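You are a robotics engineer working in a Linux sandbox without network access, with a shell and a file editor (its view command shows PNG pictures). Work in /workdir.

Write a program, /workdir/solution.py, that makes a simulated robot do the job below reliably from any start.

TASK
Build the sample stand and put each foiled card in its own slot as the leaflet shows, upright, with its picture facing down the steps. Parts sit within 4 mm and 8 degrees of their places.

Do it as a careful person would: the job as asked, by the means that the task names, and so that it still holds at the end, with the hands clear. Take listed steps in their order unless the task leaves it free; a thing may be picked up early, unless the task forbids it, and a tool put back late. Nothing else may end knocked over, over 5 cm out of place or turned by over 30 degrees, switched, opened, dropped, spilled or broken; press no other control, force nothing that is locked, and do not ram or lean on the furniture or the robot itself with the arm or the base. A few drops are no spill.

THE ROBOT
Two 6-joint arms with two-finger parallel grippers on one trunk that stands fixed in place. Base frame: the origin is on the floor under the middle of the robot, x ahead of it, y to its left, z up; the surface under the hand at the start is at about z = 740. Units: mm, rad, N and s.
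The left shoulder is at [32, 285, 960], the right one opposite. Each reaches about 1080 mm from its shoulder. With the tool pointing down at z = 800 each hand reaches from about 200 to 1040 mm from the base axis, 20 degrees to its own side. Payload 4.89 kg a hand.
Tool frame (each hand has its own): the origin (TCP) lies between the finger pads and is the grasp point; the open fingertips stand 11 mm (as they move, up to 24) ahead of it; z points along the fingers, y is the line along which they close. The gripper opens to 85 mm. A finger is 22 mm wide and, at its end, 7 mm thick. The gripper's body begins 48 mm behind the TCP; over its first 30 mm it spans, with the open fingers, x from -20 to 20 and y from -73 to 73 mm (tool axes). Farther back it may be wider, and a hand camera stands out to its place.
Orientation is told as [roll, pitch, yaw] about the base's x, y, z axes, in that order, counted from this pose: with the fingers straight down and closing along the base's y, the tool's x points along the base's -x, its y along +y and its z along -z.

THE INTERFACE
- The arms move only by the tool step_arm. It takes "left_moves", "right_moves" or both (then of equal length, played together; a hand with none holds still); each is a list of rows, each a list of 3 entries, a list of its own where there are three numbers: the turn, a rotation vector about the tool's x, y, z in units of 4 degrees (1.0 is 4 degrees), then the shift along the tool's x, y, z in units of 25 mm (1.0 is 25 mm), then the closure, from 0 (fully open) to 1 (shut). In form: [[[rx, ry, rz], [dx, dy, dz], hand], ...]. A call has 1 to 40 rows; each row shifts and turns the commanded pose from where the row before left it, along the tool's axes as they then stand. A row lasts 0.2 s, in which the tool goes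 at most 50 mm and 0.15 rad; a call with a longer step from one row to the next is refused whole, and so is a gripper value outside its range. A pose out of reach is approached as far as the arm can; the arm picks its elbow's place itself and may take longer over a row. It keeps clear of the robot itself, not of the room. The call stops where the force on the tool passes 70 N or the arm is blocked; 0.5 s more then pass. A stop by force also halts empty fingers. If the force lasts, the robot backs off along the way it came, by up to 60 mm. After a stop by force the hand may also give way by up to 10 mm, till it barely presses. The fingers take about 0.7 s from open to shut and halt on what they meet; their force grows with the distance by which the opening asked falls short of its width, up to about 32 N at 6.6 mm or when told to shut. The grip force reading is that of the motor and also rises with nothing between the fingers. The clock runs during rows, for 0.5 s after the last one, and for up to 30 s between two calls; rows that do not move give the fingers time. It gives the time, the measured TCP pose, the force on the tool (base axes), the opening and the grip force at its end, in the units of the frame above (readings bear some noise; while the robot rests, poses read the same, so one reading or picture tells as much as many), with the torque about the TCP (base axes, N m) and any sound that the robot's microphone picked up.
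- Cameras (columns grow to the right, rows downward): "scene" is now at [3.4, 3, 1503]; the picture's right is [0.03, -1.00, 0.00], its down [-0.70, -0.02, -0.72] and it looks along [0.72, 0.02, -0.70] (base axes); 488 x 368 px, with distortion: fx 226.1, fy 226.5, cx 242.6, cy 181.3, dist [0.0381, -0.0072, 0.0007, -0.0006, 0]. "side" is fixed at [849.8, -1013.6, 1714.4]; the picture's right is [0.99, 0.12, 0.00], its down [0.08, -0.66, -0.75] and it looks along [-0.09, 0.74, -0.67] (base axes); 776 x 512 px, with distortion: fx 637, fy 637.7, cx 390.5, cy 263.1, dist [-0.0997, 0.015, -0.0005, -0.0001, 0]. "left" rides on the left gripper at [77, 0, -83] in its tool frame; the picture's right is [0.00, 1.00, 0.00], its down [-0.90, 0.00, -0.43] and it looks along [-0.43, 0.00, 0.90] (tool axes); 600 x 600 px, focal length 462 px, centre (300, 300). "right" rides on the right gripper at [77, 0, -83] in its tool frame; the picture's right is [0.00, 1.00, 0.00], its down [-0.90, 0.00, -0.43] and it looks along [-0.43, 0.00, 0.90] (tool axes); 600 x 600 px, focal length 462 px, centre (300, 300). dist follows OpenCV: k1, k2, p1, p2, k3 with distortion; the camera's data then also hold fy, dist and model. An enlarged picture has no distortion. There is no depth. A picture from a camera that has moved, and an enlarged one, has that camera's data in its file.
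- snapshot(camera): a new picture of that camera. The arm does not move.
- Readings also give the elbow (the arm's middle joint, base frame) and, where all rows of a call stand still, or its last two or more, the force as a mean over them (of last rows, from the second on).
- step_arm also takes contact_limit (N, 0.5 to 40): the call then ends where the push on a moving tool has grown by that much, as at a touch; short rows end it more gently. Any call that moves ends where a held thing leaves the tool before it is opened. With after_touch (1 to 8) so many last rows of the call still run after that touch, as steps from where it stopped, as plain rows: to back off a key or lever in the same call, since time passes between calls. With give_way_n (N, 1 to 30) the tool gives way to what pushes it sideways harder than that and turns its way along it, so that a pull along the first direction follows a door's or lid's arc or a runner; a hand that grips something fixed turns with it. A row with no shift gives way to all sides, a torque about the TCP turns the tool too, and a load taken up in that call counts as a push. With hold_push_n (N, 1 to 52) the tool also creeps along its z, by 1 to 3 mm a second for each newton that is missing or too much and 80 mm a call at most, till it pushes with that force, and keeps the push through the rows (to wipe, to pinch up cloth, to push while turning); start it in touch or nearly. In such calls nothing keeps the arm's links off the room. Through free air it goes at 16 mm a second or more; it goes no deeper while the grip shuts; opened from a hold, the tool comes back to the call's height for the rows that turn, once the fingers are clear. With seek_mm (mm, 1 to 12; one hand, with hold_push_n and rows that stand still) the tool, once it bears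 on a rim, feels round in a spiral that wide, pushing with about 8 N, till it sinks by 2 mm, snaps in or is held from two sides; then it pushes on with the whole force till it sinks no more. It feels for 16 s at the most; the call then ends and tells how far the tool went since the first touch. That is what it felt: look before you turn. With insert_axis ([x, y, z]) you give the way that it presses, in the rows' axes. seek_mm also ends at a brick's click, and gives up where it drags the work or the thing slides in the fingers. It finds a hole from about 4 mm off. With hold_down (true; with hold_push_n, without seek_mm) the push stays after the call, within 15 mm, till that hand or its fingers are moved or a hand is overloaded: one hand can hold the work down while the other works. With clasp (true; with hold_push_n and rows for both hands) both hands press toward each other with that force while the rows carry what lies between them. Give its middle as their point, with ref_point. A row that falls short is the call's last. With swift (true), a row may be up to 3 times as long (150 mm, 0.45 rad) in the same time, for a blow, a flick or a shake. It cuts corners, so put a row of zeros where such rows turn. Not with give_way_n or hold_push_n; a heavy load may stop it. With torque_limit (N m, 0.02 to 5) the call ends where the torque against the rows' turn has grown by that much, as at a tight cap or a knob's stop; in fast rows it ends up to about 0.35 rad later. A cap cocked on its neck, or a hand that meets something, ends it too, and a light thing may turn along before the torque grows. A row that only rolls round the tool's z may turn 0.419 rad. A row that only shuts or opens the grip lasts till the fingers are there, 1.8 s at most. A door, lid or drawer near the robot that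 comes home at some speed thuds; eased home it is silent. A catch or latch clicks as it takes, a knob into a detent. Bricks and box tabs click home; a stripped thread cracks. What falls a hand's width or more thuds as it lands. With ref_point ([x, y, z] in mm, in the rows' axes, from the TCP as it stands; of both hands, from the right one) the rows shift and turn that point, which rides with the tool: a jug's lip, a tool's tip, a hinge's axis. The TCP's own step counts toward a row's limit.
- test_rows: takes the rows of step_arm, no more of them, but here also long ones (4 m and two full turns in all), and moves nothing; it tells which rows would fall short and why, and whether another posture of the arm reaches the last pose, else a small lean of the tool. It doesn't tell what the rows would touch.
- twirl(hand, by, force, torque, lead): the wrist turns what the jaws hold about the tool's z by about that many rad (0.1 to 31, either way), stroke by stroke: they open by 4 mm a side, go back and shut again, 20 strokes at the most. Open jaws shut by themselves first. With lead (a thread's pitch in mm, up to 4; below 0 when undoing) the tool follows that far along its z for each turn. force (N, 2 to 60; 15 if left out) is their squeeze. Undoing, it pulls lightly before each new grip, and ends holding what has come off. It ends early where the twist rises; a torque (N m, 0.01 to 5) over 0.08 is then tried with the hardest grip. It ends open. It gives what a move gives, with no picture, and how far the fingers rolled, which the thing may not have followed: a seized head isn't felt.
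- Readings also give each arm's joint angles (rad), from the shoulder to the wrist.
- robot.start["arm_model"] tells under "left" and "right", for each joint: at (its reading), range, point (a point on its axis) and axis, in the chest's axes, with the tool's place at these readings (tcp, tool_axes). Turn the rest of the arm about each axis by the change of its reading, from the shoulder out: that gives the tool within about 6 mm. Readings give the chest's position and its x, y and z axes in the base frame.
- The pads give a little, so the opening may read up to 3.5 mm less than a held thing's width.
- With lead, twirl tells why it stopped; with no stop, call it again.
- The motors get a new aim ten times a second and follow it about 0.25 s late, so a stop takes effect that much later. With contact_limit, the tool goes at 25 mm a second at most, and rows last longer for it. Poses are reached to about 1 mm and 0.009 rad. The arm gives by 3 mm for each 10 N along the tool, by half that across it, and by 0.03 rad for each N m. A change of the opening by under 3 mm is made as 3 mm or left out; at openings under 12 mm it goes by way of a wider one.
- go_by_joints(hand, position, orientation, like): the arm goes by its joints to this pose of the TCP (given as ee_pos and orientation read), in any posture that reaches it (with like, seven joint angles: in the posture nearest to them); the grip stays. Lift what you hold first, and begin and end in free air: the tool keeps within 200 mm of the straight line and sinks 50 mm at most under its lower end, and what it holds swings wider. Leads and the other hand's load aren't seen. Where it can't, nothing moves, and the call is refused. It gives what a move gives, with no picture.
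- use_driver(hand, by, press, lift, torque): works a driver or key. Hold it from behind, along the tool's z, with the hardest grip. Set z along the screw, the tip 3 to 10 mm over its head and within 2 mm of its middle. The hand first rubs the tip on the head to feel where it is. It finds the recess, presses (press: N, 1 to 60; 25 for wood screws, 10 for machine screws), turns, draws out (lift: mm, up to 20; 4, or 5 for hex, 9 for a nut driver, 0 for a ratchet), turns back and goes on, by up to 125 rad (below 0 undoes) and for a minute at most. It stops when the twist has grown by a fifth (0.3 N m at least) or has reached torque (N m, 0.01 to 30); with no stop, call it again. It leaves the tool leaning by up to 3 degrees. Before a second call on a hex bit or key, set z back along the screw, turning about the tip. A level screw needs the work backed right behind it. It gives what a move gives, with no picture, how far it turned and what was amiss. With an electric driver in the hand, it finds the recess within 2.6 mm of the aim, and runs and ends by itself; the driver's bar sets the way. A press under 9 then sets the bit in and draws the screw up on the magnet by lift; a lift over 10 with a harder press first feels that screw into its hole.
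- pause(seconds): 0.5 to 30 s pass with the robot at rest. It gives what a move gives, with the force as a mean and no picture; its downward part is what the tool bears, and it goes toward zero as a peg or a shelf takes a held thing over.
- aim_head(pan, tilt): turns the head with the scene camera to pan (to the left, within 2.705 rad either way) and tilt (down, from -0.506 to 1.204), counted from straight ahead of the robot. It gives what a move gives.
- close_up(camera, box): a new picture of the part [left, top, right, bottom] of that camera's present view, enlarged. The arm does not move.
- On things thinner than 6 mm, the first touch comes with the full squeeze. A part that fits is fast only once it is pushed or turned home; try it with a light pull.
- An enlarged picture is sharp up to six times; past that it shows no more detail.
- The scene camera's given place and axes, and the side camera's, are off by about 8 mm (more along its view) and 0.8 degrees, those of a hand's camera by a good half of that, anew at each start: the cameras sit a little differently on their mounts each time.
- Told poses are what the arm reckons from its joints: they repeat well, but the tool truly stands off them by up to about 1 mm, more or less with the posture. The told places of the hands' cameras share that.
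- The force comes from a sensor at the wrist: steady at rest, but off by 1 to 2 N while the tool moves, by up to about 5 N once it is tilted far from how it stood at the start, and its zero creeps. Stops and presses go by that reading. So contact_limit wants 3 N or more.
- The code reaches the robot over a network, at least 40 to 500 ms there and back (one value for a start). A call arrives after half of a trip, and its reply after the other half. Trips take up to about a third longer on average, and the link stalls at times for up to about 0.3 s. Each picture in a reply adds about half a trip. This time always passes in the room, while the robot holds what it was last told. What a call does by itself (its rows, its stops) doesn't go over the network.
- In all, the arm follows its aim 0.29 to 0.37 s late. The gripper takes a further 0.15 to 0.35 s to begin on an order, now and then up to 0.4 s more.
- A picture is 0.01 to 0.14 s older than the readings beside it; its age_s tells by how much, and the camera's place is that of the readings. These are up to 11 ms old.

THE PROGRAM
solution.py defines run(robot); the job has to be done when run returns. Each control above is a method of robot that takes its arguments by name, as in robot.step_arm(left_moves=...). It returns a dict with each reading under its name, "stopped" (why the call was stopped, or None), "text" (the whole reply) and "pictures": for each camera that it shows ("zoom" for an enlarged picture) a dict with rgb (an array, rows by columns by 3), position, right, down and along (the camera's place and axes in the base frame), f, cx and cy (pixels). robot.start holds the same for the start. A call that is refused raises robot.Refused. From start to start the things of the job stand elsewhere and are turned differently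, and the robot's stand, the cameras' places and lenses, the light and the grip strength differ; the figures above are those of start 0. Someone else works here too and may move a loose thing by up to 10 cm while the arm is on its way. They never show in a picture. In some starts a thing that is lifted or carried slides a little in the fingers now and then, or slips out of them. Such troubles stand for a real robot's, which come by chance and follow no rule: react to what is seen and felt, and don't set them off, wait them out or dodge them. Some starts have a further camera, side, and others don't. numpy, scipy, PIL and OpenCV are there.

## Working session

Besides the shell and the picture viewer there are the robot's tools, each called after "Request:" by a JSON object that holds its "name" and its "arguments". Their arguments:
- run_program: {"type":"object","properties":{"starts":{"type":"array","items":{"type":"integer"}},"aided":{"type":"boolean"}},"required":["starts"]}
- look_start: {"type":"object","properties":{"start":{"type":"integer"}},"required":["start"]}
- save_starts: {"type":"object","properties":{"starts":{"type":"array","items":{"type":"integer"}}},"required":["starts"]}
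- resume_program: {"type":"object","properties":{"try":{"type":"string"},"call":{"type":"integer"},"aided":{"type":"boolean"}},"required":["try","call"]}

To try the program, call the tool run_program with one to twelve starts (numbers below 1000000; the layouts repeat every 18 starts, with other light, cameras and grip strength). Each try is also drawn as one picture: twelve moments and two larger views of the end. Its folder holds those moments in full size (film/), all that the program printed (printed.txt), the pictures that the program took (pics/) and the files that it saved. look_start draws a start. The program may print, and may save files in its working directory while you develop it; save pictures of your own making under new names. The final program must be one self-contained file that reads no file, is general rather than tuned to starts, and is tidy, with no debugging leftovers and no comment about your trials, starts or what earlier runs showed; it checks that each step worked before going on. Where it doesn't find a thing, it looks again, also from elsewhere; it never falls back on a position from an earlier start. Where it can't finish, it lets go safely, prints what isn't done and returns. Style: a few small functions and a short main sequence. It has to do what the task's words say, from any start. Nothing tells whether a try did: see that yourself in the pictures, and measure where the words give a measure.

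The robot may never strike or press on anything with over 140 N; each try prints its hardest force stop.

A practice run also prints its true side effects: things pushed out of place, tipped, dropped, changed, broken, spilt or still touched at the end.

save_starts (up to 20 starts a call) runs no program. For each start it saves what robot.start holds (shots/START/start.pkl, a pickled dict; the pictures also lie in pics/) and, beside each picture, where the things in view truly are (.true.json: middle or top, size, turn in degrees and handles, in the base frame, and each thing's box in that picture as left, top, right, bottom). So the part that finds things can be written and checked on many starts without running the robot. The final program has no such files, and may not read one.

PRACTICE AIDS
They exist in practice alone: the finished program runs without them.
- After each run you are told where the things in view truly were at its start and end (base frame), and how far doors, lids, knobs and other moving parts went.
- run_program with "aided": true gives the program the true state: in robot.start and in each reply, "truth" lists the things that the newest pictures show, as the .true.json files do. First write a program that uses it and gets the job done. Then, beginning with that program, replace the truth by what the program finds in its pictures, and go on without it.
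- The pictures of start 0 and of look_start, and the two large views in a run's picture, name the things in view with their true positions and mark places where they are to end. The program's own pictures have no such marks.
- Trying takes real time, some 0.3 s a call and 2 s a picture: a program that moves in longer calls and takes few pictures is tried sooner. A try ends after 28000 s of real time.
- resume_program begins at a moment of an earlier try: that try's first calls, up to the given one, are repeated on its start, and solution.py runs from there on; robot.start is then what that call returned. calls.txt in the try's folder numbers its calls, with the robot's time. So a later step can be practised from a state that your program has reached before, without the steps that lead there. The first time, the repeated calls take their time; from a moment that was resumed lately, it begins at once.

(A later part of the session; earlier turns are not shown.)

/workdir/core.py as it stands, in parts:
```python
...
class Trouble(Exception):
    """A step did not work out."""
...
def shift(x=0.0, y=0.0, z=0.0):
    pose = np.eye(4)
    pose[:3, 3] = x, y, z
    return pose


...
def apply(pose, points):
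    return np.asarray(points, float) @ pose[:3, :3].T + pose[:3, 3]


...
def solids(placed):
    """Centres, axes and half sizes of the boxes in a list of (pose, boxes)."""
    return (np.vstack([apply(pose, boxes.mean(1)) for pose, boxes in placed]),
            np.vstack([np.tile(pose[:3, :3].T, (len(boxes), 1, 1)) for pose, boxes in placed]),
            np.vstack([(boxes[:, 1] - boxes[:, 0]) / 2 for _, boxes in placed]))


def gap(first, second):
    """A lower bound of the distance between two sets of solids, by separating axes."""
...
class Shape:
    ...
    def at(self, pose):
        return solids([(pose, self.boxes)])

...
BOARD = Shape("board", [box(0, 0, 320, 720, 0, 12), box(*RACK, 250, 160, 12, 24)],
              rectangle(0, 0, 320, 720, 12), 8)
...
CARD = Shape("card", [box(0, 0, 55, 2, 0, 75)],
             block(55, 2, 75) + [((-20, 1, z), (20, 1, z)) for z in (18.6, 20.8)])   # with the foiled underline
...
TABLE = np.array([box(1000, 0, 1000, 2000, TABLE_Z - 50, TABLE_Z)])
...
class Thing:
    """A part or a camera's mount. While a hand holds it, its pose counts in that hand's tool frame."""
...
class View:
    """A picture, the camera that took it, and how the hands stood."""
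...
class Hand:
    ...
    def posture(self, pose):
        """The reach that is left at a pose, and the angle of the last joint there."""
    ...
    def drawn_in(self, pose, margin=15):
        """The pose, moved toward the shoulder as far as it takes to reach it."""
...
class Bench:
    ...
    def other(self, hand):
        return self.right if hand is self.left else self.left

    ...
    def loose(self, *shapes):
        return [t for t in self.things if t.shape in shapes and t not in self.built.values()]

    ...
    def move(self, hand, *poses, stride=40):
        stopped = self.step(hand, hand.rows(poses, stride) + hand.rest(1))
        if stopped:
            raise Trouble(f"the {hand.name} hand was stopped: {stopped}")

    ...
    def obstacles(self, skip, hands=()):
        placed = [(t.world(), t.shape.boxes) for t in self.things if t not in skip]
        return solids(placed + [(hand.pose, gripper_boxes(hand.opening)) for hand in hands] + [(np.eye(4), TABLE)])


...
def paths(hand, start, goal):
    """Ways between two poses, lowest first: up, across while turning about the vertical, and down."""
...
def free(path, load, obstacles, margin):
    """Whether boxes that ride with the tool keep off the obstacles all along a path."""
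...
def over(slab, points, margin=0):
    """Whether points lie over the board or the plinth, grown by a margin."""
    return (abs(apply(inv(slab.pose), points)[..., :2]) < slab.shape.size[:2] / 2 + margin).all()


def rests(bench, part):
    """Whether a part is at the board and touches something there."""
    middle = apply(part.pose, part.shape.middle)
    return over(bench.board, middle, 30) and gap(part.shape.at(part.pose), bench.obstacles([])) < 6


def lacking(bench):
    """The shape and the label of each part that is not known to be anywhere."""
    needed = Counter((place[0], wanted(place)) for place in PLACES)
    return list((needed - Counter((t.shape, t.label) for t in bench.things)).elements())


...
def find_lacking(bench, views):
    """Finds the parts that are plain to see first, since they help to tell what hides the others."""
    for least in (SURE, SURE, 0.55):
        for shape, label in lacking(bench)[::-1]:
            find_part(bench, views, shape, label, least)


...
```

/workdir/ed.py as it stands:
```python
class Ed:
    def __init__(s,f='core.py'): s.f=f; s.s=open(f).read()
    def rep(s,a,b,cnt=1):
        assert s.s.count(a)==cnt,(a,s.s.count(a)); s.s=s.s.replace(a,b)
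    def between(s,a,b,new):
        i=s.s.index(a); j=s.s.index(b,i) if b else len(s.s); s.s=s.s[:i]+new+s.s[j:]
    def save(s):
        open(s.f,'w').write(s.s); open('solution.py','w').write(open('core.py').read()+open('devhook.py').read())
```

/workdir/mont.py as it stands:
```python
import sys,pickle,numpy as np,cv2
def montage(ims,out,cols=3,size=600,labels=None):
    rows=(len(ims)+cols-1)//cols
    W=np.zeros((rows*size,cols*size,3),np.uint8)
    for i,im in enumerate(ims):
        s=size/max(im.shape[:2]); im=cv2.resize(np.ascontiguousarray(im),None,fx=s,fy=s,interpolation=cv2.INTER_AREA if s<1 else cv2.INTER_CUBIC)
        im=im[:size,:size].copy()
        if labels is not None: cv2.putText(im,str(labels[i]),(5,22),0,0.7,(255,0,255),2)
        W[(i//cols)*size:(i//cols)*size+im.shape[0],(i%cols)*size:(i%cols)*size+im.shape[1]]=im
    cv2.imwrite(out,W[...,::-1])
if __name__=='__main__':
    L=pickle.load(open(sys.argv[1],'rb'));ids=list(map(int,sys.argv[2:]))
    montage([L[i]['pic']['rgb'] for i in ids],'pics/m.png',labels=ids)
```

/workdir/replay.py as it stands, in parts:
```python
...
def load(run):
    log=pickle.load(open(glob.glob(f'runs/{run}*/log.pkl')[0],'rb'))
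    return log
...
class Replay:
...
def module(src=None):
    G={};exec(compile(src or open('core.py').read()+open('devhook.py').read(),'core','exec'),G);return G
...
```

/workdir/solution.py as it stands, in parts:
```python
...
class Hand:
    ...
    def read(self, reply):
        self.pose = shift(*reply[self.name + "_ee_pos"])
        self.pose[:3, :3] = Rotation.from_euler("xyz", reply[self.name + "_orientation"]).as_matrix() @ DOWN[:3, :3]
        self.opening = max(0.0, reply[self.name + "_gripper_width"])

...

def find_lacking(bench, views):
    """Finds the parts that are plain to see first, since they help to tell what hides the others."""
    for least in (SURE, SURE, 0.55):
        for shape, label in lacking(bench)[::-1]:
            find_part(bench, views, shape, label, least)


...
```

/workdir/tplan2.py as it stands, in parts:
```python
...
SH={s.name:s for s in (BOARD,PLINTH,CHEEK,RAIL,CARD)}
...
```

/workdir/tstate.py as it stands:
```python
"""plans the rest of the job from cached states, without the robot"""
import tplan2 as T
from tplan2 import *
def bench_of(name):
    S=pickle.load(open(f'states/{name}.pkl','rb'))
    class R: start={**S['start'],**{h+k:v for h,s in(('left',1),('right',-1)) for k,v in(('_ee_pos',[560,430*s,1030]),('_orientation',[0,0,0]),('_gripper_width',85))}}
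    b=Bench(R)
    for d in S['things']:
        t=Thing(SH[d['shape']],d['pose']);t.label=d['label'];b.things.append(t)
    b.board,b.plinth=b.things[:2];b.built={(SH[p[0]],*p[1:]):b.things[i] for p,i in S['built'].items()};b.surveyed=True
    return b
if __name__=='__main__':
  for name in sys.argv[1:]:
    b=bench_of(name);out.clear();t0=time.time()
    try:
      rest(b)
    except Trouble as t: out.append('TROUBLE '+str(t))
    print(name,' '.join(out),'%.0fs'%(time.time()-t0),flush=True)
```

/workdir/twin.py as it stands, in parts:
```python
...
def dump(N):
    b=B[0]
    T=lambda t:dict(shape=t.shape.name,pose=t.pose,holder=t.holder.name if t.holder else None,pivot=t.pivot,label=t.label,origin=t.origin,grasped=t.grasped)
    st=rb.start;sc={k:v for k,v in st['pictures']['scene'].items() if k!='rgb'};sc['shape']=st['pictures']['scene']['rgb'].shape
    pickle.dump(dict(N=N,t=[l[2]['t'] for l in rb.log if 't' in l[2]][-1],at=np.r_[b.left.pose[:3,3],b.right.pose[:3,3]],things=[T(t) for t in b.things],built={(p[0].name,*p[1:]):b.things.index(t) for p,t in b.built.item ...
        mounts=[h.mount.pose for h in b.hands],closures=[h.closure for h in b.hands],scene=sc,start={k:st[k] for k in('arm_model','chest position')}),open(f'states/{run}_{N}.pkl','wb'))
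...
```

```bash
cd /workdir && python3 - <<'E'
from ed import Ed
e=Ed()
e.rep('''    """Whether a part is at the board and touches something there."""
    middle = apply(part.pose, part.shape.middle)
    return over(bench.board, middle, 30) and gap(part.shape.at(part.pose), bench.obstacles([])) < 6
''','''    """Whether a part is at the board and touches something there, without being sunk in it."""
    body, floor = part.shape.at(part.pose), solids([(bench.board.pose, BOARD.boxes[:1]), (np.eye(4), TABLE)])
    return (over(bench.board, apply(part.pose, part.shape.middle), 30)
            and gap(body, bench.obstacles([])) < 6 and gap(body, floor) > -6)
''')
e.save()
E
cat replay.py; grep -n "DROP" -A400 runs/056_start6000/printed.txt | grep "PLAN\|HAND\|Setback\|grip\|AGAIN\|search(.*\*" | cut -c1-200 | head -40; grep -n "DROP" -A200 runs/056_start6005/printed.txt | grep "PLAN\|Setback\|search\|AGAIN card ('black', 'wreath\|feel" | cut -c1-200 | head -40
```

```text
"""replay.py RUN [fit numbers to draw]: runs core.py on the recorded replies"""
import sys,pickle,glob,numpy as np,cv2
from mont import montage
class End(BaseException): pass
def load(run):
    log=pickle.load(open(glob.glob(f'runs/{run}*/log.pkl')[0],'rb'))
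    return log
def dec(r):
    r=dict(r)
    if 'pictures' in r: r['pictures']={c:{**p,'rgb':cv2.imdecode(p['rgb'],1)} for c,p in r['pictures'].items()}
    return r
class Replay:
    Refused=ValueError
    def __init__(s,log,stop=10**9): s.all=log;s.log=[log[0]];s.start=dec(log[0][2]);s.stop=stop
    def __getattr__(s,name):
        def call(**k):
            i=len(s.log)
            if i>=len(s.all) or i>s.stop or s.all[i][0]!=name: print('replay ends at',i,name);raise End
            s.log.append(s.all[i]);return dec(s.all[i][2])
        return call
def module(src=None):
    G={};exec(compile(src or open('core.py').read()+open('devhook.py').read(),'core','exec'),G);return G
def overlay(G,view,things,show=None,k=1.5):
    im=cv2.resize(view.rgb.astype(np.uint8),None,fx=k,fy=k,interpolation=cv2.INTER_CUBIC)
    sight=G['clear_edges'](view,things)
    for t in things:
        if len(sight[t])==0 or (show is not None and t not in show):continue
        _,px,_=G['edge_lines'](view,t,sight[t]);m=G['match_edges'](view,t,sight[t],0)
        ok=set(m[0][abs(G['edge_terms'](view,t,m,[])[0])<1])
        for i,u in zip(sight[t],px):
            cv2.circle(im,tuple((((u+.5)*k-.5)*16).astype(int).tolist()),14,(0,255,0) if i in ok else (255,0,0),-1,cv2.LINE_AA,4)
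    return im
if __name__=='__main__':
    own='-own' in sys.argv
    args=[a for a in sys.argv[1:] if a!='-own']
    G=module(open(glob.glob(f'runs/{args[0]}*/solution.py')[0]).read() if own else None);want=list(map(int,args[1:]));ims={}
    rb=Replay(load(args[0]),max(want) if want else 10**9);G['_cur'][0]=rb
    def hook(views,things,loose,anchors,out):
        n=len(rb.log)-1
        if n in want: ims[n]=[overlay(G,v,things,list(out)) for v in views]
    G['_FITHOOK'][0]=hook
    try:G['_run'](rb)
    except End:pass
    finally:
        if ims: montage([i for n in ims for i in ims[n]],'pics/m.png',min(3,sum(map(len,ims.values()))),660,[n for n in ims for i in ims[n]])
360-   #417 grip 0 -> 0.0  28.7 N  F [0.5, 0.9, 1.3]
361-Setback: practice drop.
362-   #418 grip 10 -> 9.9  0.3 N  F [0.6, 0.8, 1.2]
375-AGAIN card ('cream', 'star') [ 853.39 -383.91  789.88] normal [-1.   -0.   -0.01] up [-0.01  0.    1.  ]
376-AGAIN card ('black', 'flower') [ 858.02 -254.19  791.04] normal [-1. -0. -0.] up [ 0.   -0.94  0.35]
377-AGAIN lacking [] built 12
378-PLAN card ('black', 'flower') [ 857.95 -219.03  777.99] right tool z [-0.    0.64 -0.77] x [-0.    0.77  0.64] tips [-0.  0. 24.] dir [-0.5   0.   -0.87] spare 122
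381-   #444 grip 0 -> 2.3  29.2 N  F [0.8, 1.6, 0.1]
382-HANDOVER from tips [-1.  0. 22.] dir [-0.5   0.   -0.87] to left tips [-18.   0.  18.] dir [ 0.97  0.   -0.26]
383-Setback: no free way for the right hand.
384-   #449 search(2 views) card* 0.85 d=-0.39 -0.00 1.00 -0.00 -0.26 0.00
390-   #454 grip 14 -> 13.9  0.0 N  F [-0.1, 1.8, 0.9]
401-AGAIN card ('cream', 'star') [ 853.31 -384.07  789.96] normal [-1.    0.   -0.01] up [-0.01  0.    1.  ]
402-AGAIN card ('black', 'flower') [ 858.45 -254.02  790.85] normal [-1.   -0.01 -0.  ] up [ 0.01 -0.94  0.35]
403-AGAIN lacking [] built 12
404-PLAN card ('black', 'flower') [ 858.22 -218.87  777.79] right tool z [-0.    0.64 -0.77] x [-0.01  0.77  0.64] tips [-0.  0. 24.] dir [-0.5   0.   -0.87] spare 120
407-   #480 grip 0 -> 2.3  29.9 N  F [0.1, 3.1, 0.3]
408-HANDOVER from tips [-0.  0. 24.] dir [-0.5   0.   -0.86] to left tips [-18.   0.  18.] dir [ 0.97  0.   -0.26]
409-Setback: no free way for the right hand.
410-   #485 search(2 views) card* 0.82 d=-0.05 -0.00 1.12 -0.00 -0.35 0.00
416-   #490 grip 14 -> 13.9  0.2 N  F [-0.1, 2.4, 0.6]
427-AGAIN card ('cream', 'star') [ 853.51 -384.27  789.81] normal [-1.    0.   -0.01] up [-0.01  0.    1.  ]
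428-AGAIN card ('black', 'flower') [ 857.36 -254.22  790.74] normal [-1.   -0.01  0.  ] up [ 0.01 -0.94  0.35]
429-AGAIN lacking [] built 12
430-PLAN card ('black', 'flower') [ 856.96 -219.04  777.77] right tool z [-0.01  0.64 -0.77] x [-0.01  0.77  0.64] tips [-0.  0. 24.] dir [-0.5   0.   -0.87] spare 120
433-   #516 grip 0 -> 2.3  29.8 N  F [0.4, 2.1, -0.1]
434-HANDOVER from tips [-1.  0. 23.] dir [-0.5   0.   -0.87] to left tips [-18.   0.  18.] dir [ 0.97  0.   -0.26]
435-Setback: no free way for the right hand.
436-   #521 search(2 views) card* 0.84 d=-0.67 -0.00 1.13 -0.00 -0.28 0.00
442-   #526 grip 14 -> 13.9  0.0 N  F [-0.5, 2.2, 0.0]
453-AGAIN card ('cream', 'star') [ 853.23 -384.16  789.88] normal [-1.  0. -0.] up [-0.  0.  1.]
454-AGAIN card ('black', 'flower') [ 856.88 -253.86  790.83] normal [-1.   -0.02  0.  ] up [ 0.02 -0.94  0.34]
455-AGAIN lacking [] built 12
456-PLAN card ('black', 'flower') [ 856.13 -218.64  777.96] right tool z [-0.02  0.64 -0.77] x [-0.01  0.77  0.64] tips [-0.  0. 24.] dir [-0.5   0.   -0.87] spare 118
459-   #552 grip 0 -> 2.3  29.8 N  F [-0.4, 2.2, 0.2]
460-HANDOVER from tips [-0.  0. 24.] dir [-0.5   0.   -0.87] to left tips [-18.   0.  18.] dir [ 0.97  0.   -0.26]
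461-Setback: no free way for the right hand.
462-   #557 search(2 views) card* 0.83 d=-0.51 -0.00 1.34 -0.00 -0.27 0.00
468-   #562 grip 14 -> 13.9  0.1 N  F [0.6, 2.4, 0.5]
479-AGAIN card ('cream', 'star') [ 853.29 -384.15  789.83] normal [-1.    0.   -0.01] up [-0.01  0.    1.  ]
181-Setback: practice drop.
189-   #211 search(10 views) card 0.70 d=-2.47 2.20 -0.94 -2.21 0.02 -5.89
190-   #211 search(10 views) card 0.84 d=0.01 0.04 0.00 0.05 0.02 -0.01
198-AGAIN card ('black', 'wreath') [791.08 -97.31 828.9 ] normal [-0.51  0.01  0.86] up [0.86 0.   0.51]
201-PLAN card ('black', 'star') [ 802.19 -282.29  752.54] right tool z [-0.01  0.26 -0.97] x [ 0.   -0.97 -0.26] tips [ 0.  0. 21.] dir [ 0.26  0.   -0.97] spare 167
203-   #215 feel went [ -0.9  15.4 -59.5] left 1.30 F [-1.2, 0.0, 0.1] T [-0.01, -0.12, -0.07] 
206-   #220 search(2 views) card* 0.72 d=-0.44 0.00 -0.19 0.00 0.09 0.00
208-   #222 feel went [ -0.2   0.  -15. ] left 0.38 F [-1.4, 0.5, 0.4] T [-0.1, -0.13, -0.07] 
211-   #225 feel went [-0.1 -0.1 -1.6] left 0.42 F [-1.3, 0.4, 0.0] T [-0.07, -0.11, -0.06] miss -0.05 | 0.23 0.20
212-   #226 feel went [-0.1 -0.1 -2. ] left 0.14 F [-1.0, 0.3, -0.3] T [-0.05, -0.09, -0.05] miss -0.15 | 0.33 0.30
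213-   #227 feel went [ 0.   0.2 -2.2] left 0.28 F [-0.9, 0.3, -0.4] T [-0.03, -0.07, -0.07] miss 0.05 | 0.33 0.30
214-   #228 feel went [ 0.4 -0.1 -5.3] left 0.41 F [-1.1, 0.3, 0.1] T [-0.07, -0.11, -0.05] miss -0.05 | -0.07 -0.10
215-   #229 feel went [ 0.3  0.1 -8.5] left 1.52 F [-1.1, -0.2, 2.1] T [0.06, -0.07, -0.05] miss 0.14 | -0.34 -0.35
220-PLAN card ('cream', 'wreath') [ 903.11 -196.35  752.1 ] right tool z [-0.  0. -1.] x [ 0. -1. -0.] tips [ 0.  0. 19.] dir [ 0.  0. -1.] spare 41
222-   #237 feel went [  0.1  -0.1 -60.8] left 1.03 F [-0.3, -0.3, -0.3] T [0.04, -0.04, 0.0] 
225-   #242 search(2 views) card* 0.82 d=-0.35 0.00 0.83 0.01 0.57 0.00
227-   #244 feel went [  0.   -0.6 -14.4] left 0.46 F [-0.2, -0.3, -0.9] T [0.03, -0.01, -0.01] 
230-   #247 feel went [ 0.1 -0.1 -1.4] left 0.62 F [-0.3, -0.5, -0.3] T [0.05, -0.02, -0.01] miss -0.02 | -0.45 -0.32
231-   #248 feel went [ 0.   0.1 -3.1] left 0.14 F [-0.5, -0.3, -0.5] T [0.02, -0.05, 0.0] miss 0.08 | -0.12 0.02
232-   #249 feel went [-0.1 -0.2 -1.1] left 0.24 F [-0.1, -0.1, -1.0] T [0.02, 0.01, 0.0] miss -0.12 | -0.09 0.10
233-   #250 feel went [-0.1  0.2 -5.8] left 0.48 F [-0.1, -0.4, -0.2] T [0.05, 0.0, -0.01] miss 0.08 | 0.10 0.29
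234-   #251 feel went [ 0.2  0.1 -7.8] left 1.78 F [0.3, 0.2, 2.5] T [-0.08, 0.04, -0.01] miss 0.14 | -0.19 0.00
239-PLAN card ('blue', 'wreath') [ 801.55 -196.38  752.51] right tool z [-0.01  0.5  -0.87] x [-0.01 -0.87 -0.5 ] tips [ 0.  0. 24.] dir [ 0.5   0.   -0.87] spare 170
241-   #259 feel went [ -1.3  30.5 -52.6] left 0.55 F [-1.7, 1.2, 0.5] T [-0.19, -0.15, -0.13] 
244-   #264 search(2 views) card* 0.81 d=-0.46 0.00 0.40 0.00 -0.15 0.00
246-   #266 feel went [  0.9   0.1 -14.4] left 0.65 F [-2.0, 1.2, 0.3] T [-0.19, -0.18, -0.17] 
249-   #269 feel went [-1.1  0.  -1.8] left 0.22 F [-1.6, 1.3, 0.0] T [-0.18, -0.12, -0.12] miss 0.03 | 0.24 0.09
250-   #270 feel went [ 1.   0.2 -1.6] left 0.45 F [-1.7, 1.0, 0.6] T [-0.18, -0.14, -0.15] miss 0.14 | 0.05 -0.08
251-   #271 feel went [ 0.  -0.2 -2.5] left 0.54 F [-1.6, 1.4, 0.0] T [-0.21, -0.13, -0.16] miss -0.06 | 0.11 0.04
252-   #272 feel went [ 0.   0.1 -4. ] left 0.97 F [-1.5, 0.8, 0.2] T [-0.14, -0.12, -0.14] miss 0.04 | 0.05 -0.08
254-   #273 feel went [ 0.3  0.  -9.3] left 1.69 F [-1.1, 1.1, 1.8] T [-0.23, -0.07, -0.1] miss 0.04 | -0.25 -0.38
259-PLAN card ('black', 'flower') [ 751.97 -196.46  752.42] left tool z [-0.01 -0.26 -0.97] x [-0.01  0.97 -0.26] tips [-0.  0. 21.] dir [-0.26  0.   -0.97] spare 36
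261-   #282 feel went [ -0.6 -15.8 -59.2] left 0.64 F [0.3, -0.2, 0.6] T [0.03, 0.04, 0.01] 
264-   #287 search(2 views) card* 0.89 d=0.16 -0.00 0.12 -0.00 0.11 -0.00
266-   #289 feel went [ -0.3   0.9 -13.5] left 0.82 F [0.6, -0.4, 0.5] T [0.07, 0.07, -0.01] 
269-   #292 feel went [ 0.2 -1.5 -2.3] left 0.62 F [0.3, -0.4, 0.6] T [0.07, 0.04, 0.0] miss -0.29 | 0.10 -0.07
270-   #293 feel went [-0.2  1.4 -2.1] left 0.46 F [0.6, -0.1, 0.4] T [0.01, 0.07, -0.01] miss 0.30 | 0.31 0.14
271-   #294 feel went [ 0.  -1.4 -1.4] left 0.72 F [0.8, -0.1, 0.3] T [0.01, 0.12, -0.03] miss -0.70 | 0.23 0.03
272-   #295 feel went [-0.1  0.  -6.5] left 0.85 F [0.5, 0.0, 0.5] T [0.0, 0.07, -0.02] miss -0.70 | 0.44 0.21
273-   #296 feel went [ 0.2  0.  -7.9] left 1.28 F [0.6, -0.2, 1.7] T [-0.02, 0.1, -0.03] miss -0.79 | 0.24 0.01
```

```bash
cd /workdir && cat > t6000.py <<'E'
import sys,io,contextlib
from replay import *
run='056_start6000'
G=module(open(glob.glob(f'runs/{run}*')[0]+'/solution.py').read());rb=Replay(load(run),447);G['_cur'][0]=rb
r0=G['route'];out=sys.stdout
def route(hand,start,goal,load,obstacles,sag=0):
    p=r0(hand,start,goal,load,obstacles,sag)
    if p is None and len(rb.log)>440:
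        pickle.dump((hand.name,hand.shoulder,start,goal,load,obstacles,sag),open('route6000.pkl','wb'));print('saved',len(rb.log),file=out)
    return p
G['route']=route
with contextlib.redirect_stdout(io.StringIO()):
    try:G['_run'](rb)
    except (End,Exception) as e:print(repr(e),file=out)
E
cat > t6005.py <<'E'
import sys,io,contextlib
from replay import *
run=sys.argv[1];N=int(sys.argv[2])
G=module(open(glob.glob(f'runs/{run}*')[0]+'/solution.py').read());rb=Replay(load(run));G['_cur'][0]=rb
out=sys.stdout;f0=G['find_lacking']
def fl(bench,views):
    if len(rb.log)>N:
        T=lambda t:dict(shape=t.shape.name,pose=t.pose,label=t.label)
        V=[dict(rgb=v.rgb.astype(np.uint8),f=v.focal,c=v.centre,base=v.base,mount=v.mount.pose,grippers=v.grippers) for v in views]
        pickle.dump((V,[T(t) for t in bench.things],{(p[0].name,*p[1:]):bench.things.index(t) for p,t in bench.built.items()}),open(f'views_{run}.pkl','wb'));print('saved',len(rb.log),file=out);raise End
    f0(bench,views)
G['find_lacking']=fl
with contextlib.redirect_stdout(io.StringIO()):
    try:G['_run'](rb)
    except (End,Exception) as e:print(repr(e),file=out)
E
grep -n "Setback\|AGAIN lacking" runs/056_start6005/printed.txt | head -5; grep -B3 "not in the grip" runs/056_start6005/printed.txt | cut -c1-150
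(python3 t6000.py &  python3 t6005.py 056_start6005 380; wait)
```

```text
181:Setback: practice drop.
199:AGAIN lacking [] built 7
285:Setback: the card is not in the grip.
335:AGAIN lacking [] built 11
375:Setback: the black wreath card of step 1 is not in sight or out of reach.
   #308 STOP stopped in row 10 (right hand): touch
   #308 feel went [12.   8.5 -5. ] left 14.57 F [2.4, -1.6, -0.2] T [0.1, 0.1, 0.33] 
   #309 grip 0 -> 0.0  27.4 N  F [2.9, -1.4, -0.6]
Setback: the card is not in the grip.
saved 398
End()
saved 446
End()
```

```bash
cd /workdir && cat > t6000b.py <<'E'
from tstate import *
name,sh,start,goal,load_,obst,sag=pickle.load(open('route6000.pkl','rb'))
b=bench_of('056_start6008_211');hand=getattr(b,name)
print(start,goal,hand.posture(start),hand.posture(goal))
ends=min(gap(solids([(end@pose,boxes) for pose,boxes in load_]),obst) for end in(start,goal));print('ends',ends)
for path in paths(hand,start,goal):
    print(path[0][2,3],len(path),'roll max %.0f'%max(abs(hand.posture(p)[1]) for p in path),free(path[:1]+path[:-1],load_,obst,12),[free(leg,load_,obst,min(ends-1,4)) for leg in([start,path[0]],path[-2:])], 'zmax %.2f'%max(p[2,2] for p in path))
print([round(hand.posture(p)[1]) for p in path])
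E
python3 t6000b.py
cat > t6005b.py <<'E'
from tstate import *
V,Th,built=pickle.load(open(f'views_{sys.argv[1]}.pkl','rb'))
b=bench_of('056_start6008_211');b.things=[]
for d in Th: b.things.append(Thing(SH[d['shape']],d['pose'],label=d['label']))
b.board,b.plinth=b.things[:2];b.built={(SH[p[0]],*p[1:]):b.things[i] for p,i in built.items()}
views=[]
for d in V:
    v=View(dict(rgb=d['rgb'],f=d['f'],cx=d['c'][0]+.5,cy=d['c'][1]+.5),d['base'],Thing(None,d['mount']),[]);v.grippers=d['grippers'];views.append(v)
for t in b.loose(CARD): print('known',t.label,apply(t.pose,CARD.middle))
if len(sys.argv)>2: b.things=[t for t in b.things if t not in b.loose(CARD)]
i0=G['identify']
def ident(bench,views,shape,label,pose):
    p,s=i0(bench,views,shape,label,pose);print(label,apply(pose,shape.middle),'->',apply(p.pose,shape.middle),p.pose[:3,1],p.pose[:3,2],'%.2f'%s,rests(bench,p));return p,s
G['identify']=ident
find_lacking(b,views);print(lacking(b))
from replay import montage
montage([v.rgb.astype(np.uint8) for v in views],'pics/m.png',4,480,list(range(len(views))))
E
python3 t6005b.py 056_start6005 x
```

```text
[[  -0.      1.     -0.    857.9 ]
 [   0.77    0.01    0.64 -255.8 ]
 [   0.64   -0.     -0.77  838.9 ]
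 [   0.      0.      0.      1.  ]] [[ -0.    -1.     0.   692.99]
 [ -0.61   0.     0.79 -27.86]
 [ -0.79   0.    -0.61 968.88]
 [  0.     0.     0.     1.  ]] (np.float64(123.19280455640398), np.float64(78.5366825365272)) (np.float64(246.45288847350935), np.float64(-79.3890117166428))
ends 1.4015952198818553
968.8762129008672 26 roll max 79 True [False, True] zmax -0.61
968.8762129008672 26 roll max 79 True [False, True] zmax -0.61
968.8762129008672 26 roll max 79 False [False, True] zmax -0.61
988.8762129008672 26 roll max 79 True [False, True] zmax -0.61
988.8762129008672 26 roll max 79 True [False, True] zmax -0.61
988.8762129008672 26 roll max 79 False [False, True] zmax -0.61
1013.8762129008672 26 roll max 79 True [False, True] zmax -0.61
1013.8762129008672 26 roll max 79 True [False, True] zmax -0.61
1013.8762129008672 26 roll max 79 True [False, True] zmax -0.61
1043.8762129008674 26 roll max 79 True [False, True] zmax -0.61
1043.8762129008674 26 roll max 79 True [False, True] zmax -0.61
1043.8762129008674 26 roll max 79 True [False, True] zmax -0.61
1078.8762129008674 26 roll max 79 True [False, True] zmax -0.61
1078.8762129008674 26 roll max 79 True [False, True] zmax -0.61
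1078.8762129008674 26 roll max 79 True [False, True] zmax -0.61
[79, 73, 68, 63, 58, 54, 49, 45, 40, 35, 30, 24, 18, 11, 4, -4, -11, -19, -26, -34, -41, -49, -58, -68, -79, -79]
known ('black', 'wreath') [751.21 -92.78 745.66]
('black', 'wreath') [738.67 -94.08 778.89] -> [737.89 -92.26 782.9 ] [-0.79 -0.    0.61] [0.61 0.   0.79] 0.87 True
[]
```

```bash
cd /workdir && python3 - <<'E'
from ed import Ed
e=Ed()
e.rep('''    path = route(hand, hand.pose, goal, load, bench.obstacles(held, [bench.other(hand)]), sag)
    if path is None:
        raise Trouble(f"no free way for the {hand.name} hand")
''','''    obstacles, back = bench.obstacles(held, [bench.other(hand)]), hand.drawn_in(hand.pose @ shift(z=-40), 5)
    path = route(hand, hand.pose, goal, load, obstacles, sag)
    if path is None and free([hand.pose, back], load, obstacles, 0):   # out from under something first
        bench.move(hand, back, stride=12)
        path = route(hand, hand.pose, goal, load, obstacles, sag)
    if path is None:
        raise Trouble(f"no free way for the {hand.name} hand")
''')
e.save()
E
cat >> t6000b.py <<'E'
back=hand.drawn_in(start@shift(z=-40),5);print(free([start,back],load_,obst,0),route(hand,back,goal,load_,obst) is not None)
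E
python3 t6000b.py | tail -1; python3 dropsum.py 056_start6003 | uniq -c | cut -c1-200; grep -n "DROP" runs/056_start6003/printed.txt runs/056_start6006/printed.txt; (python3 t6005.py 056_start6006 240 & python3 t6005.py 056_start6003 $(grep DROP runs/056_start6003/printed.txt | awk '{print $NF}'); wait)
```

```text
True True
      1 == 056_start6003
      1    !! the right hand was stopped: stopped in row 7 (right hand): the held thing left the tool; the commande
      1    seen blue, star [  18 -207   56] n [-0.8 -0.  -0.6] up [-0.6  0.   0.8]
      2    slid
      1    seen blue, star [  39 -192   26] n [-0.  0. -1.] up [-1. -0.  0.]
      1    slid
      1    DROP blue wreath card of step 3 row 12 at [ 48.63   2.53 213.2 ] call 428
      1     lacking [('blue', 'wreath')] built 12
      1    seen blue, star [  30 -196   26] n [-0.  0. -1.] up [-1. -0.  0.]
      1     lacking [('blue', 'wreath')] built 12
      1    slid
      1    seen blue, wreath [ -13 -217   26] n [-0. -0. -1.] up [-1. -0.  0.]
      1     lacking [('blue', 'star')] built 12
      1    slid
      1    seen blue, wreath [ -60 -249   26] n [ 0.  0. -1.] up [-1. -0. -0.]
      1     lacking [('blue', 'star')] built 12
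      1    slid
      1    seen blue, wreath [-109 -250   26] n [-0. -0. -1.] up [-1. -0.  0.]
      1     lacking [('blue', 'star')] built 12
      1    slid
      1    scoop
      6    handover
      1    !! the blue wreath card of step 3 does not sit right.
      1    seen blue, star [ 52  45 147] n [-1.  -0.  -0.1] up [-0.1  0.   1. ]
      1     lacking [('blue', 'wreath')] built 12
      1    !! the blue wreath card of step 3 is not in sight or out of reach.
      1     lacking [('blue', 'wreath')] built 13
      1    !! the blue wreath card of step 3 is not in sight or out of reach.
      1     lacking [('blue', 'wreath')] built 13
      1    !! the blue wreath card of step 3 is not in sight or out of reach.
      1     lacking [('blue', 'wreath')] built 13
      1    !! the blue wreath card of step 3 is not in sight or out of reach.
      1     lacking [('blue', 'wreath')] built 13
      1    !! the blue wreath card of step 3 is not in sight or out of reach.
      1     lacking [('blue', 'wreath')] built 13
      1    !! the blue wreath card of step 3 is not in sight or out of reach.
      1    Not done: blue wreath card of step 3
runs/056_start6003/printed.txt:504:DROP blue wreath card of step 3 row 12 at [ 48.63   2.53 213.2 ] call 428
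runs/056_start6006/printed.txt:211:DROP blue star card of step 1 row 4 at [   1.82 -129.62  144.49] call 233
saved 257
End()
saved 452
End()
```

```bash
cd /workdir && python3 t6005b.py 056_start6006 | cut -c1-170; cp pics/m.png pics/m6006.png; python3 t6005b.py 056_start6003 | cut -c1-170; cp pics/m.png pics/m6003.png
```

```text
known ('cream', 'wreath') [ 953.49 -297.36  788.99]
known ('black', 'star') [ 852.65 -383.11  789.86]
known ('blue', 'flower') [ 752.43 -383.14  790.05]
known ('cream', 'star') [ 903.14 -383.39  790.55]
known ('black', 'flower') [ 802.53 -297.    789.89]
known ('black', 'wreath') [ 752.54 -297.08  789.87]
known ('blue', 'wreath') [ 849.45 -297.1   789.23]
('blue', 'star') [1178.86   14.09  764.46] -> [1188.24    7.1   759.32] [ 0.9   0.07 -0.44] [0.11 0.92 0.38] 0.33 False
('blue', 'star') [1154.85   10.92  775.81] -> [1167.85    7.24  769.89] [ 0.84  0.05 -0.54] [0.17 0.92 0.35] 0.29 False
('blue', 'star') [1144.27   14.3   784.94] -> [1133.21   11.76  779.49] [ 0.79  0.23 -0.57] [0.08 0.88 0.47] 0.26 False
('blue', 'star') [1134.      9.82  791.5 ] -> [1125.45    5.66  795.97] [-0.77 -0.09  0.63] [-0.18 -0.91 -0.36] 0.24 False
('blue', 'star') [1121.11   11.33  795.23] -> [1108.01    5.45  805.02] [ 0.85 -0.03 -0.52] [0.24 0.92 0.32] 0.33 False
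('blue', 'star') [1109.63   13.71  804.24] -> [1097.61    6.49  812.41] [ 0.96 -0.06 -0.26] [0.14 0.93 0.33] 0.30 False
('blue', 'star') [1158.56   12.6   773.46] -> [1182.78    6.    763.94] [ 0.86  0.15 -0.49] [0.1  0.89 0.44] 0.29 False
('blue', 'star') [1139.85   12.63  787.63] -> [1122.12    8.21  799.28] [-0.76 -0.18  0.62] [-0.1  -0.92 -0.39] 0.25 False
('blue', 'star') [1127.86   10.27  789.49] -> [1109.56   10.77  791.18] [ 0.84  0.13 -0.53] [-0.05  0.98  0.17] 0.37 False
('blue', 'star') [1121.53   10.55  792.86] -> [1105.29   10.37  800.81] [ 0.93 -0.12 -0.36] [0.22 0.94 0.24] 0.32 False
('blue', 'star') [1139.28   13.3   778.49] -> [1133.62   14.56  762.15] [ 0.84  0.11 -0.54] [-0.03  0.99  0.15] 0.29 False
('blue', 'star') [1157.32    9.62  766.95] -> [1150.43    3.93  772.96] [ 0.81  0.25 -0.52] [ 0.57 -0.53  0.63] 0.31 False
('blue', 'star') [1179.38   14.38  763.96] -> [1189.51    4.63  763.56] [ 0.84  0.19 -0.5 ] [0.1  0.86 0.5 ] 0.35 False
('blue', 'star') [1156.51   11.55  774.92] -> [1168.87    7.52  770.42] [ 0.85  0.04 -0.53] [0.16 0.92 0.34] 0.33 False
('blue', 'star') [1162.13    9.58  765.3 ] -> [1152.97    7.93  765.05] [ 0.82  0.23 -0.53] [0.44 0.34 0.83] 0.38 False
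('blue', 'star') [1120.7   10.8  793.9] -> [1105.26   10.86  801.01] [ 0.93 -0.14 -0.35] [0.23 0.95 0.23] 0.33 False
('blue', 'star') [1137.29   10.39  781.55] -> [1125.27    9.61  784.26] [ 0.77  0.01 -0.63] [ 0.6  -0.33  0.73] 0.33 False
('blue', 'star') [1119.17   10.87  801.55] -> [1102.95    4.67  811.81] [ 0.84 -0.14 -0.52] [0.35 0.88 0.33] 0.33 False
[(<Shape object at 0x7f35a608ed70>, ('blue', 'star'))]
known ('blue', 'star') [ 841.25 -216.94  766.06]
('blue', 'wreath') [1041.32   84.05  816.73] -> [1034.26   86.91  818.87] [ 0.82  0.29 -0.49] [-0.12  0.93  0.34] 0.25 False
('blue', 'wreath') [1046.67   94.07  816.82] -> [1041.2    94.6   819.03] [ 0.84  0.25 -0.48] [-0.15  0.96  0.23] 0.21 False
('blue', 'wreath') [1049.69   95.73  807.15] -> [1035.91   84.42  814.76] [-0.78 -0.29  0.56] [ 0.49 -0.83  0.26] 0.21 False
('blue', 'wreath') [1045.05   88.3   806.39] -> [1039.     87.82  809.44] [-0.78 -0.4   0.49] [-0.5   0.86 -0.09] 0.18 False
('blue', 'wreath') [1040.72   91.84  821.18] -> [1039.3    96.79  821.96] [ 0.84  0.1  -0.53] [ 0.04 -0.99 -0.12] 0.21 False
('blue', 'wreath') [1027.57   79.02  823.88] -> [1027.94   78.43  822.14] [-0.83 -0.25  0.5 ] [-0.09  0.94  0.32] 0.21 False
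('blue', 'wreath') [1040.94   83.87  817.09] -> [1031.79   79.87  820.79] [-0.83 -0.33  0.45] [ 0.17 -0.92 -0.35] 0.20 False
('blue', 'wreath') [1046.06   94.06  816.84] -> [1042.37   97.2   818.36] [ 0.84  0.25 -0.48] [ 0.15 -0.96 -0.24] 0.17 False
('blue', 'wreath') [1044.37   88.25  806.41] -> [1037.92   82.82  812.89] [-0.77 -0.4   0.49] [ 0.5  -0.86  0.08] 0.20 False
('blue', 'wreath') [1046.1    97.59  802.4 ] -> [1039.5   103.25  802.18] [-0.78 -0.35  0.52] [-0.47  0.88 -0.11] 0.24 False
('blue', 'wreath') [1036.32   87.04  811.4 ] -> [1033.23   84.25  815.49] [ 0.87  0.27 -0.4 ] [-0.37  0.91 -0.18] 0.16 False
('blue', 'wreath') [1056.54  102.38  802.34] -> [1056.39  107.03  790.23] [ 0.86  0.13 -0.5 ] [-0.28  0.93 -0.24] 0.24 False
('blue', 'wreath') [1040.28   83.49  817.04] -> [1034.37   87.09  818.85] [ 0.82  0.29 -0.49] [ 0.12 -0.93 -0.34] 0.24 False
('blue', 'wreath') [1051.7    96.66  805.61] -> [1039.46   92.68  807.43] [ 0.74  0.27 -0.61] [-0.49  0.85 -0.22] 0.20 False
('blue', 'wreath') [1044.97   88.48  806.45] -> [1037.51   89.41  810.39] [-0.83 -0.32  0.47] [-0.42  0.9  -0.14] 0.19 False
('blue', 'wreath') [1030.87   80.24  822.05] -> [1030.48   81.58  820.69] [ 0.85  0.24 -0.47] [-0.1   0.95  0.3 ] 0.20 False
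('blue', 'wreath') [1032.96   69.77  821.7 ] -> [1027.21   66.36  820.57] [-0.81 -0.23  0.54] [0.07 0.88 0.48] 0.20 False
[(<Shape object at 0x7fe082b8ad70>, ('blue', 'wreath'))]
```

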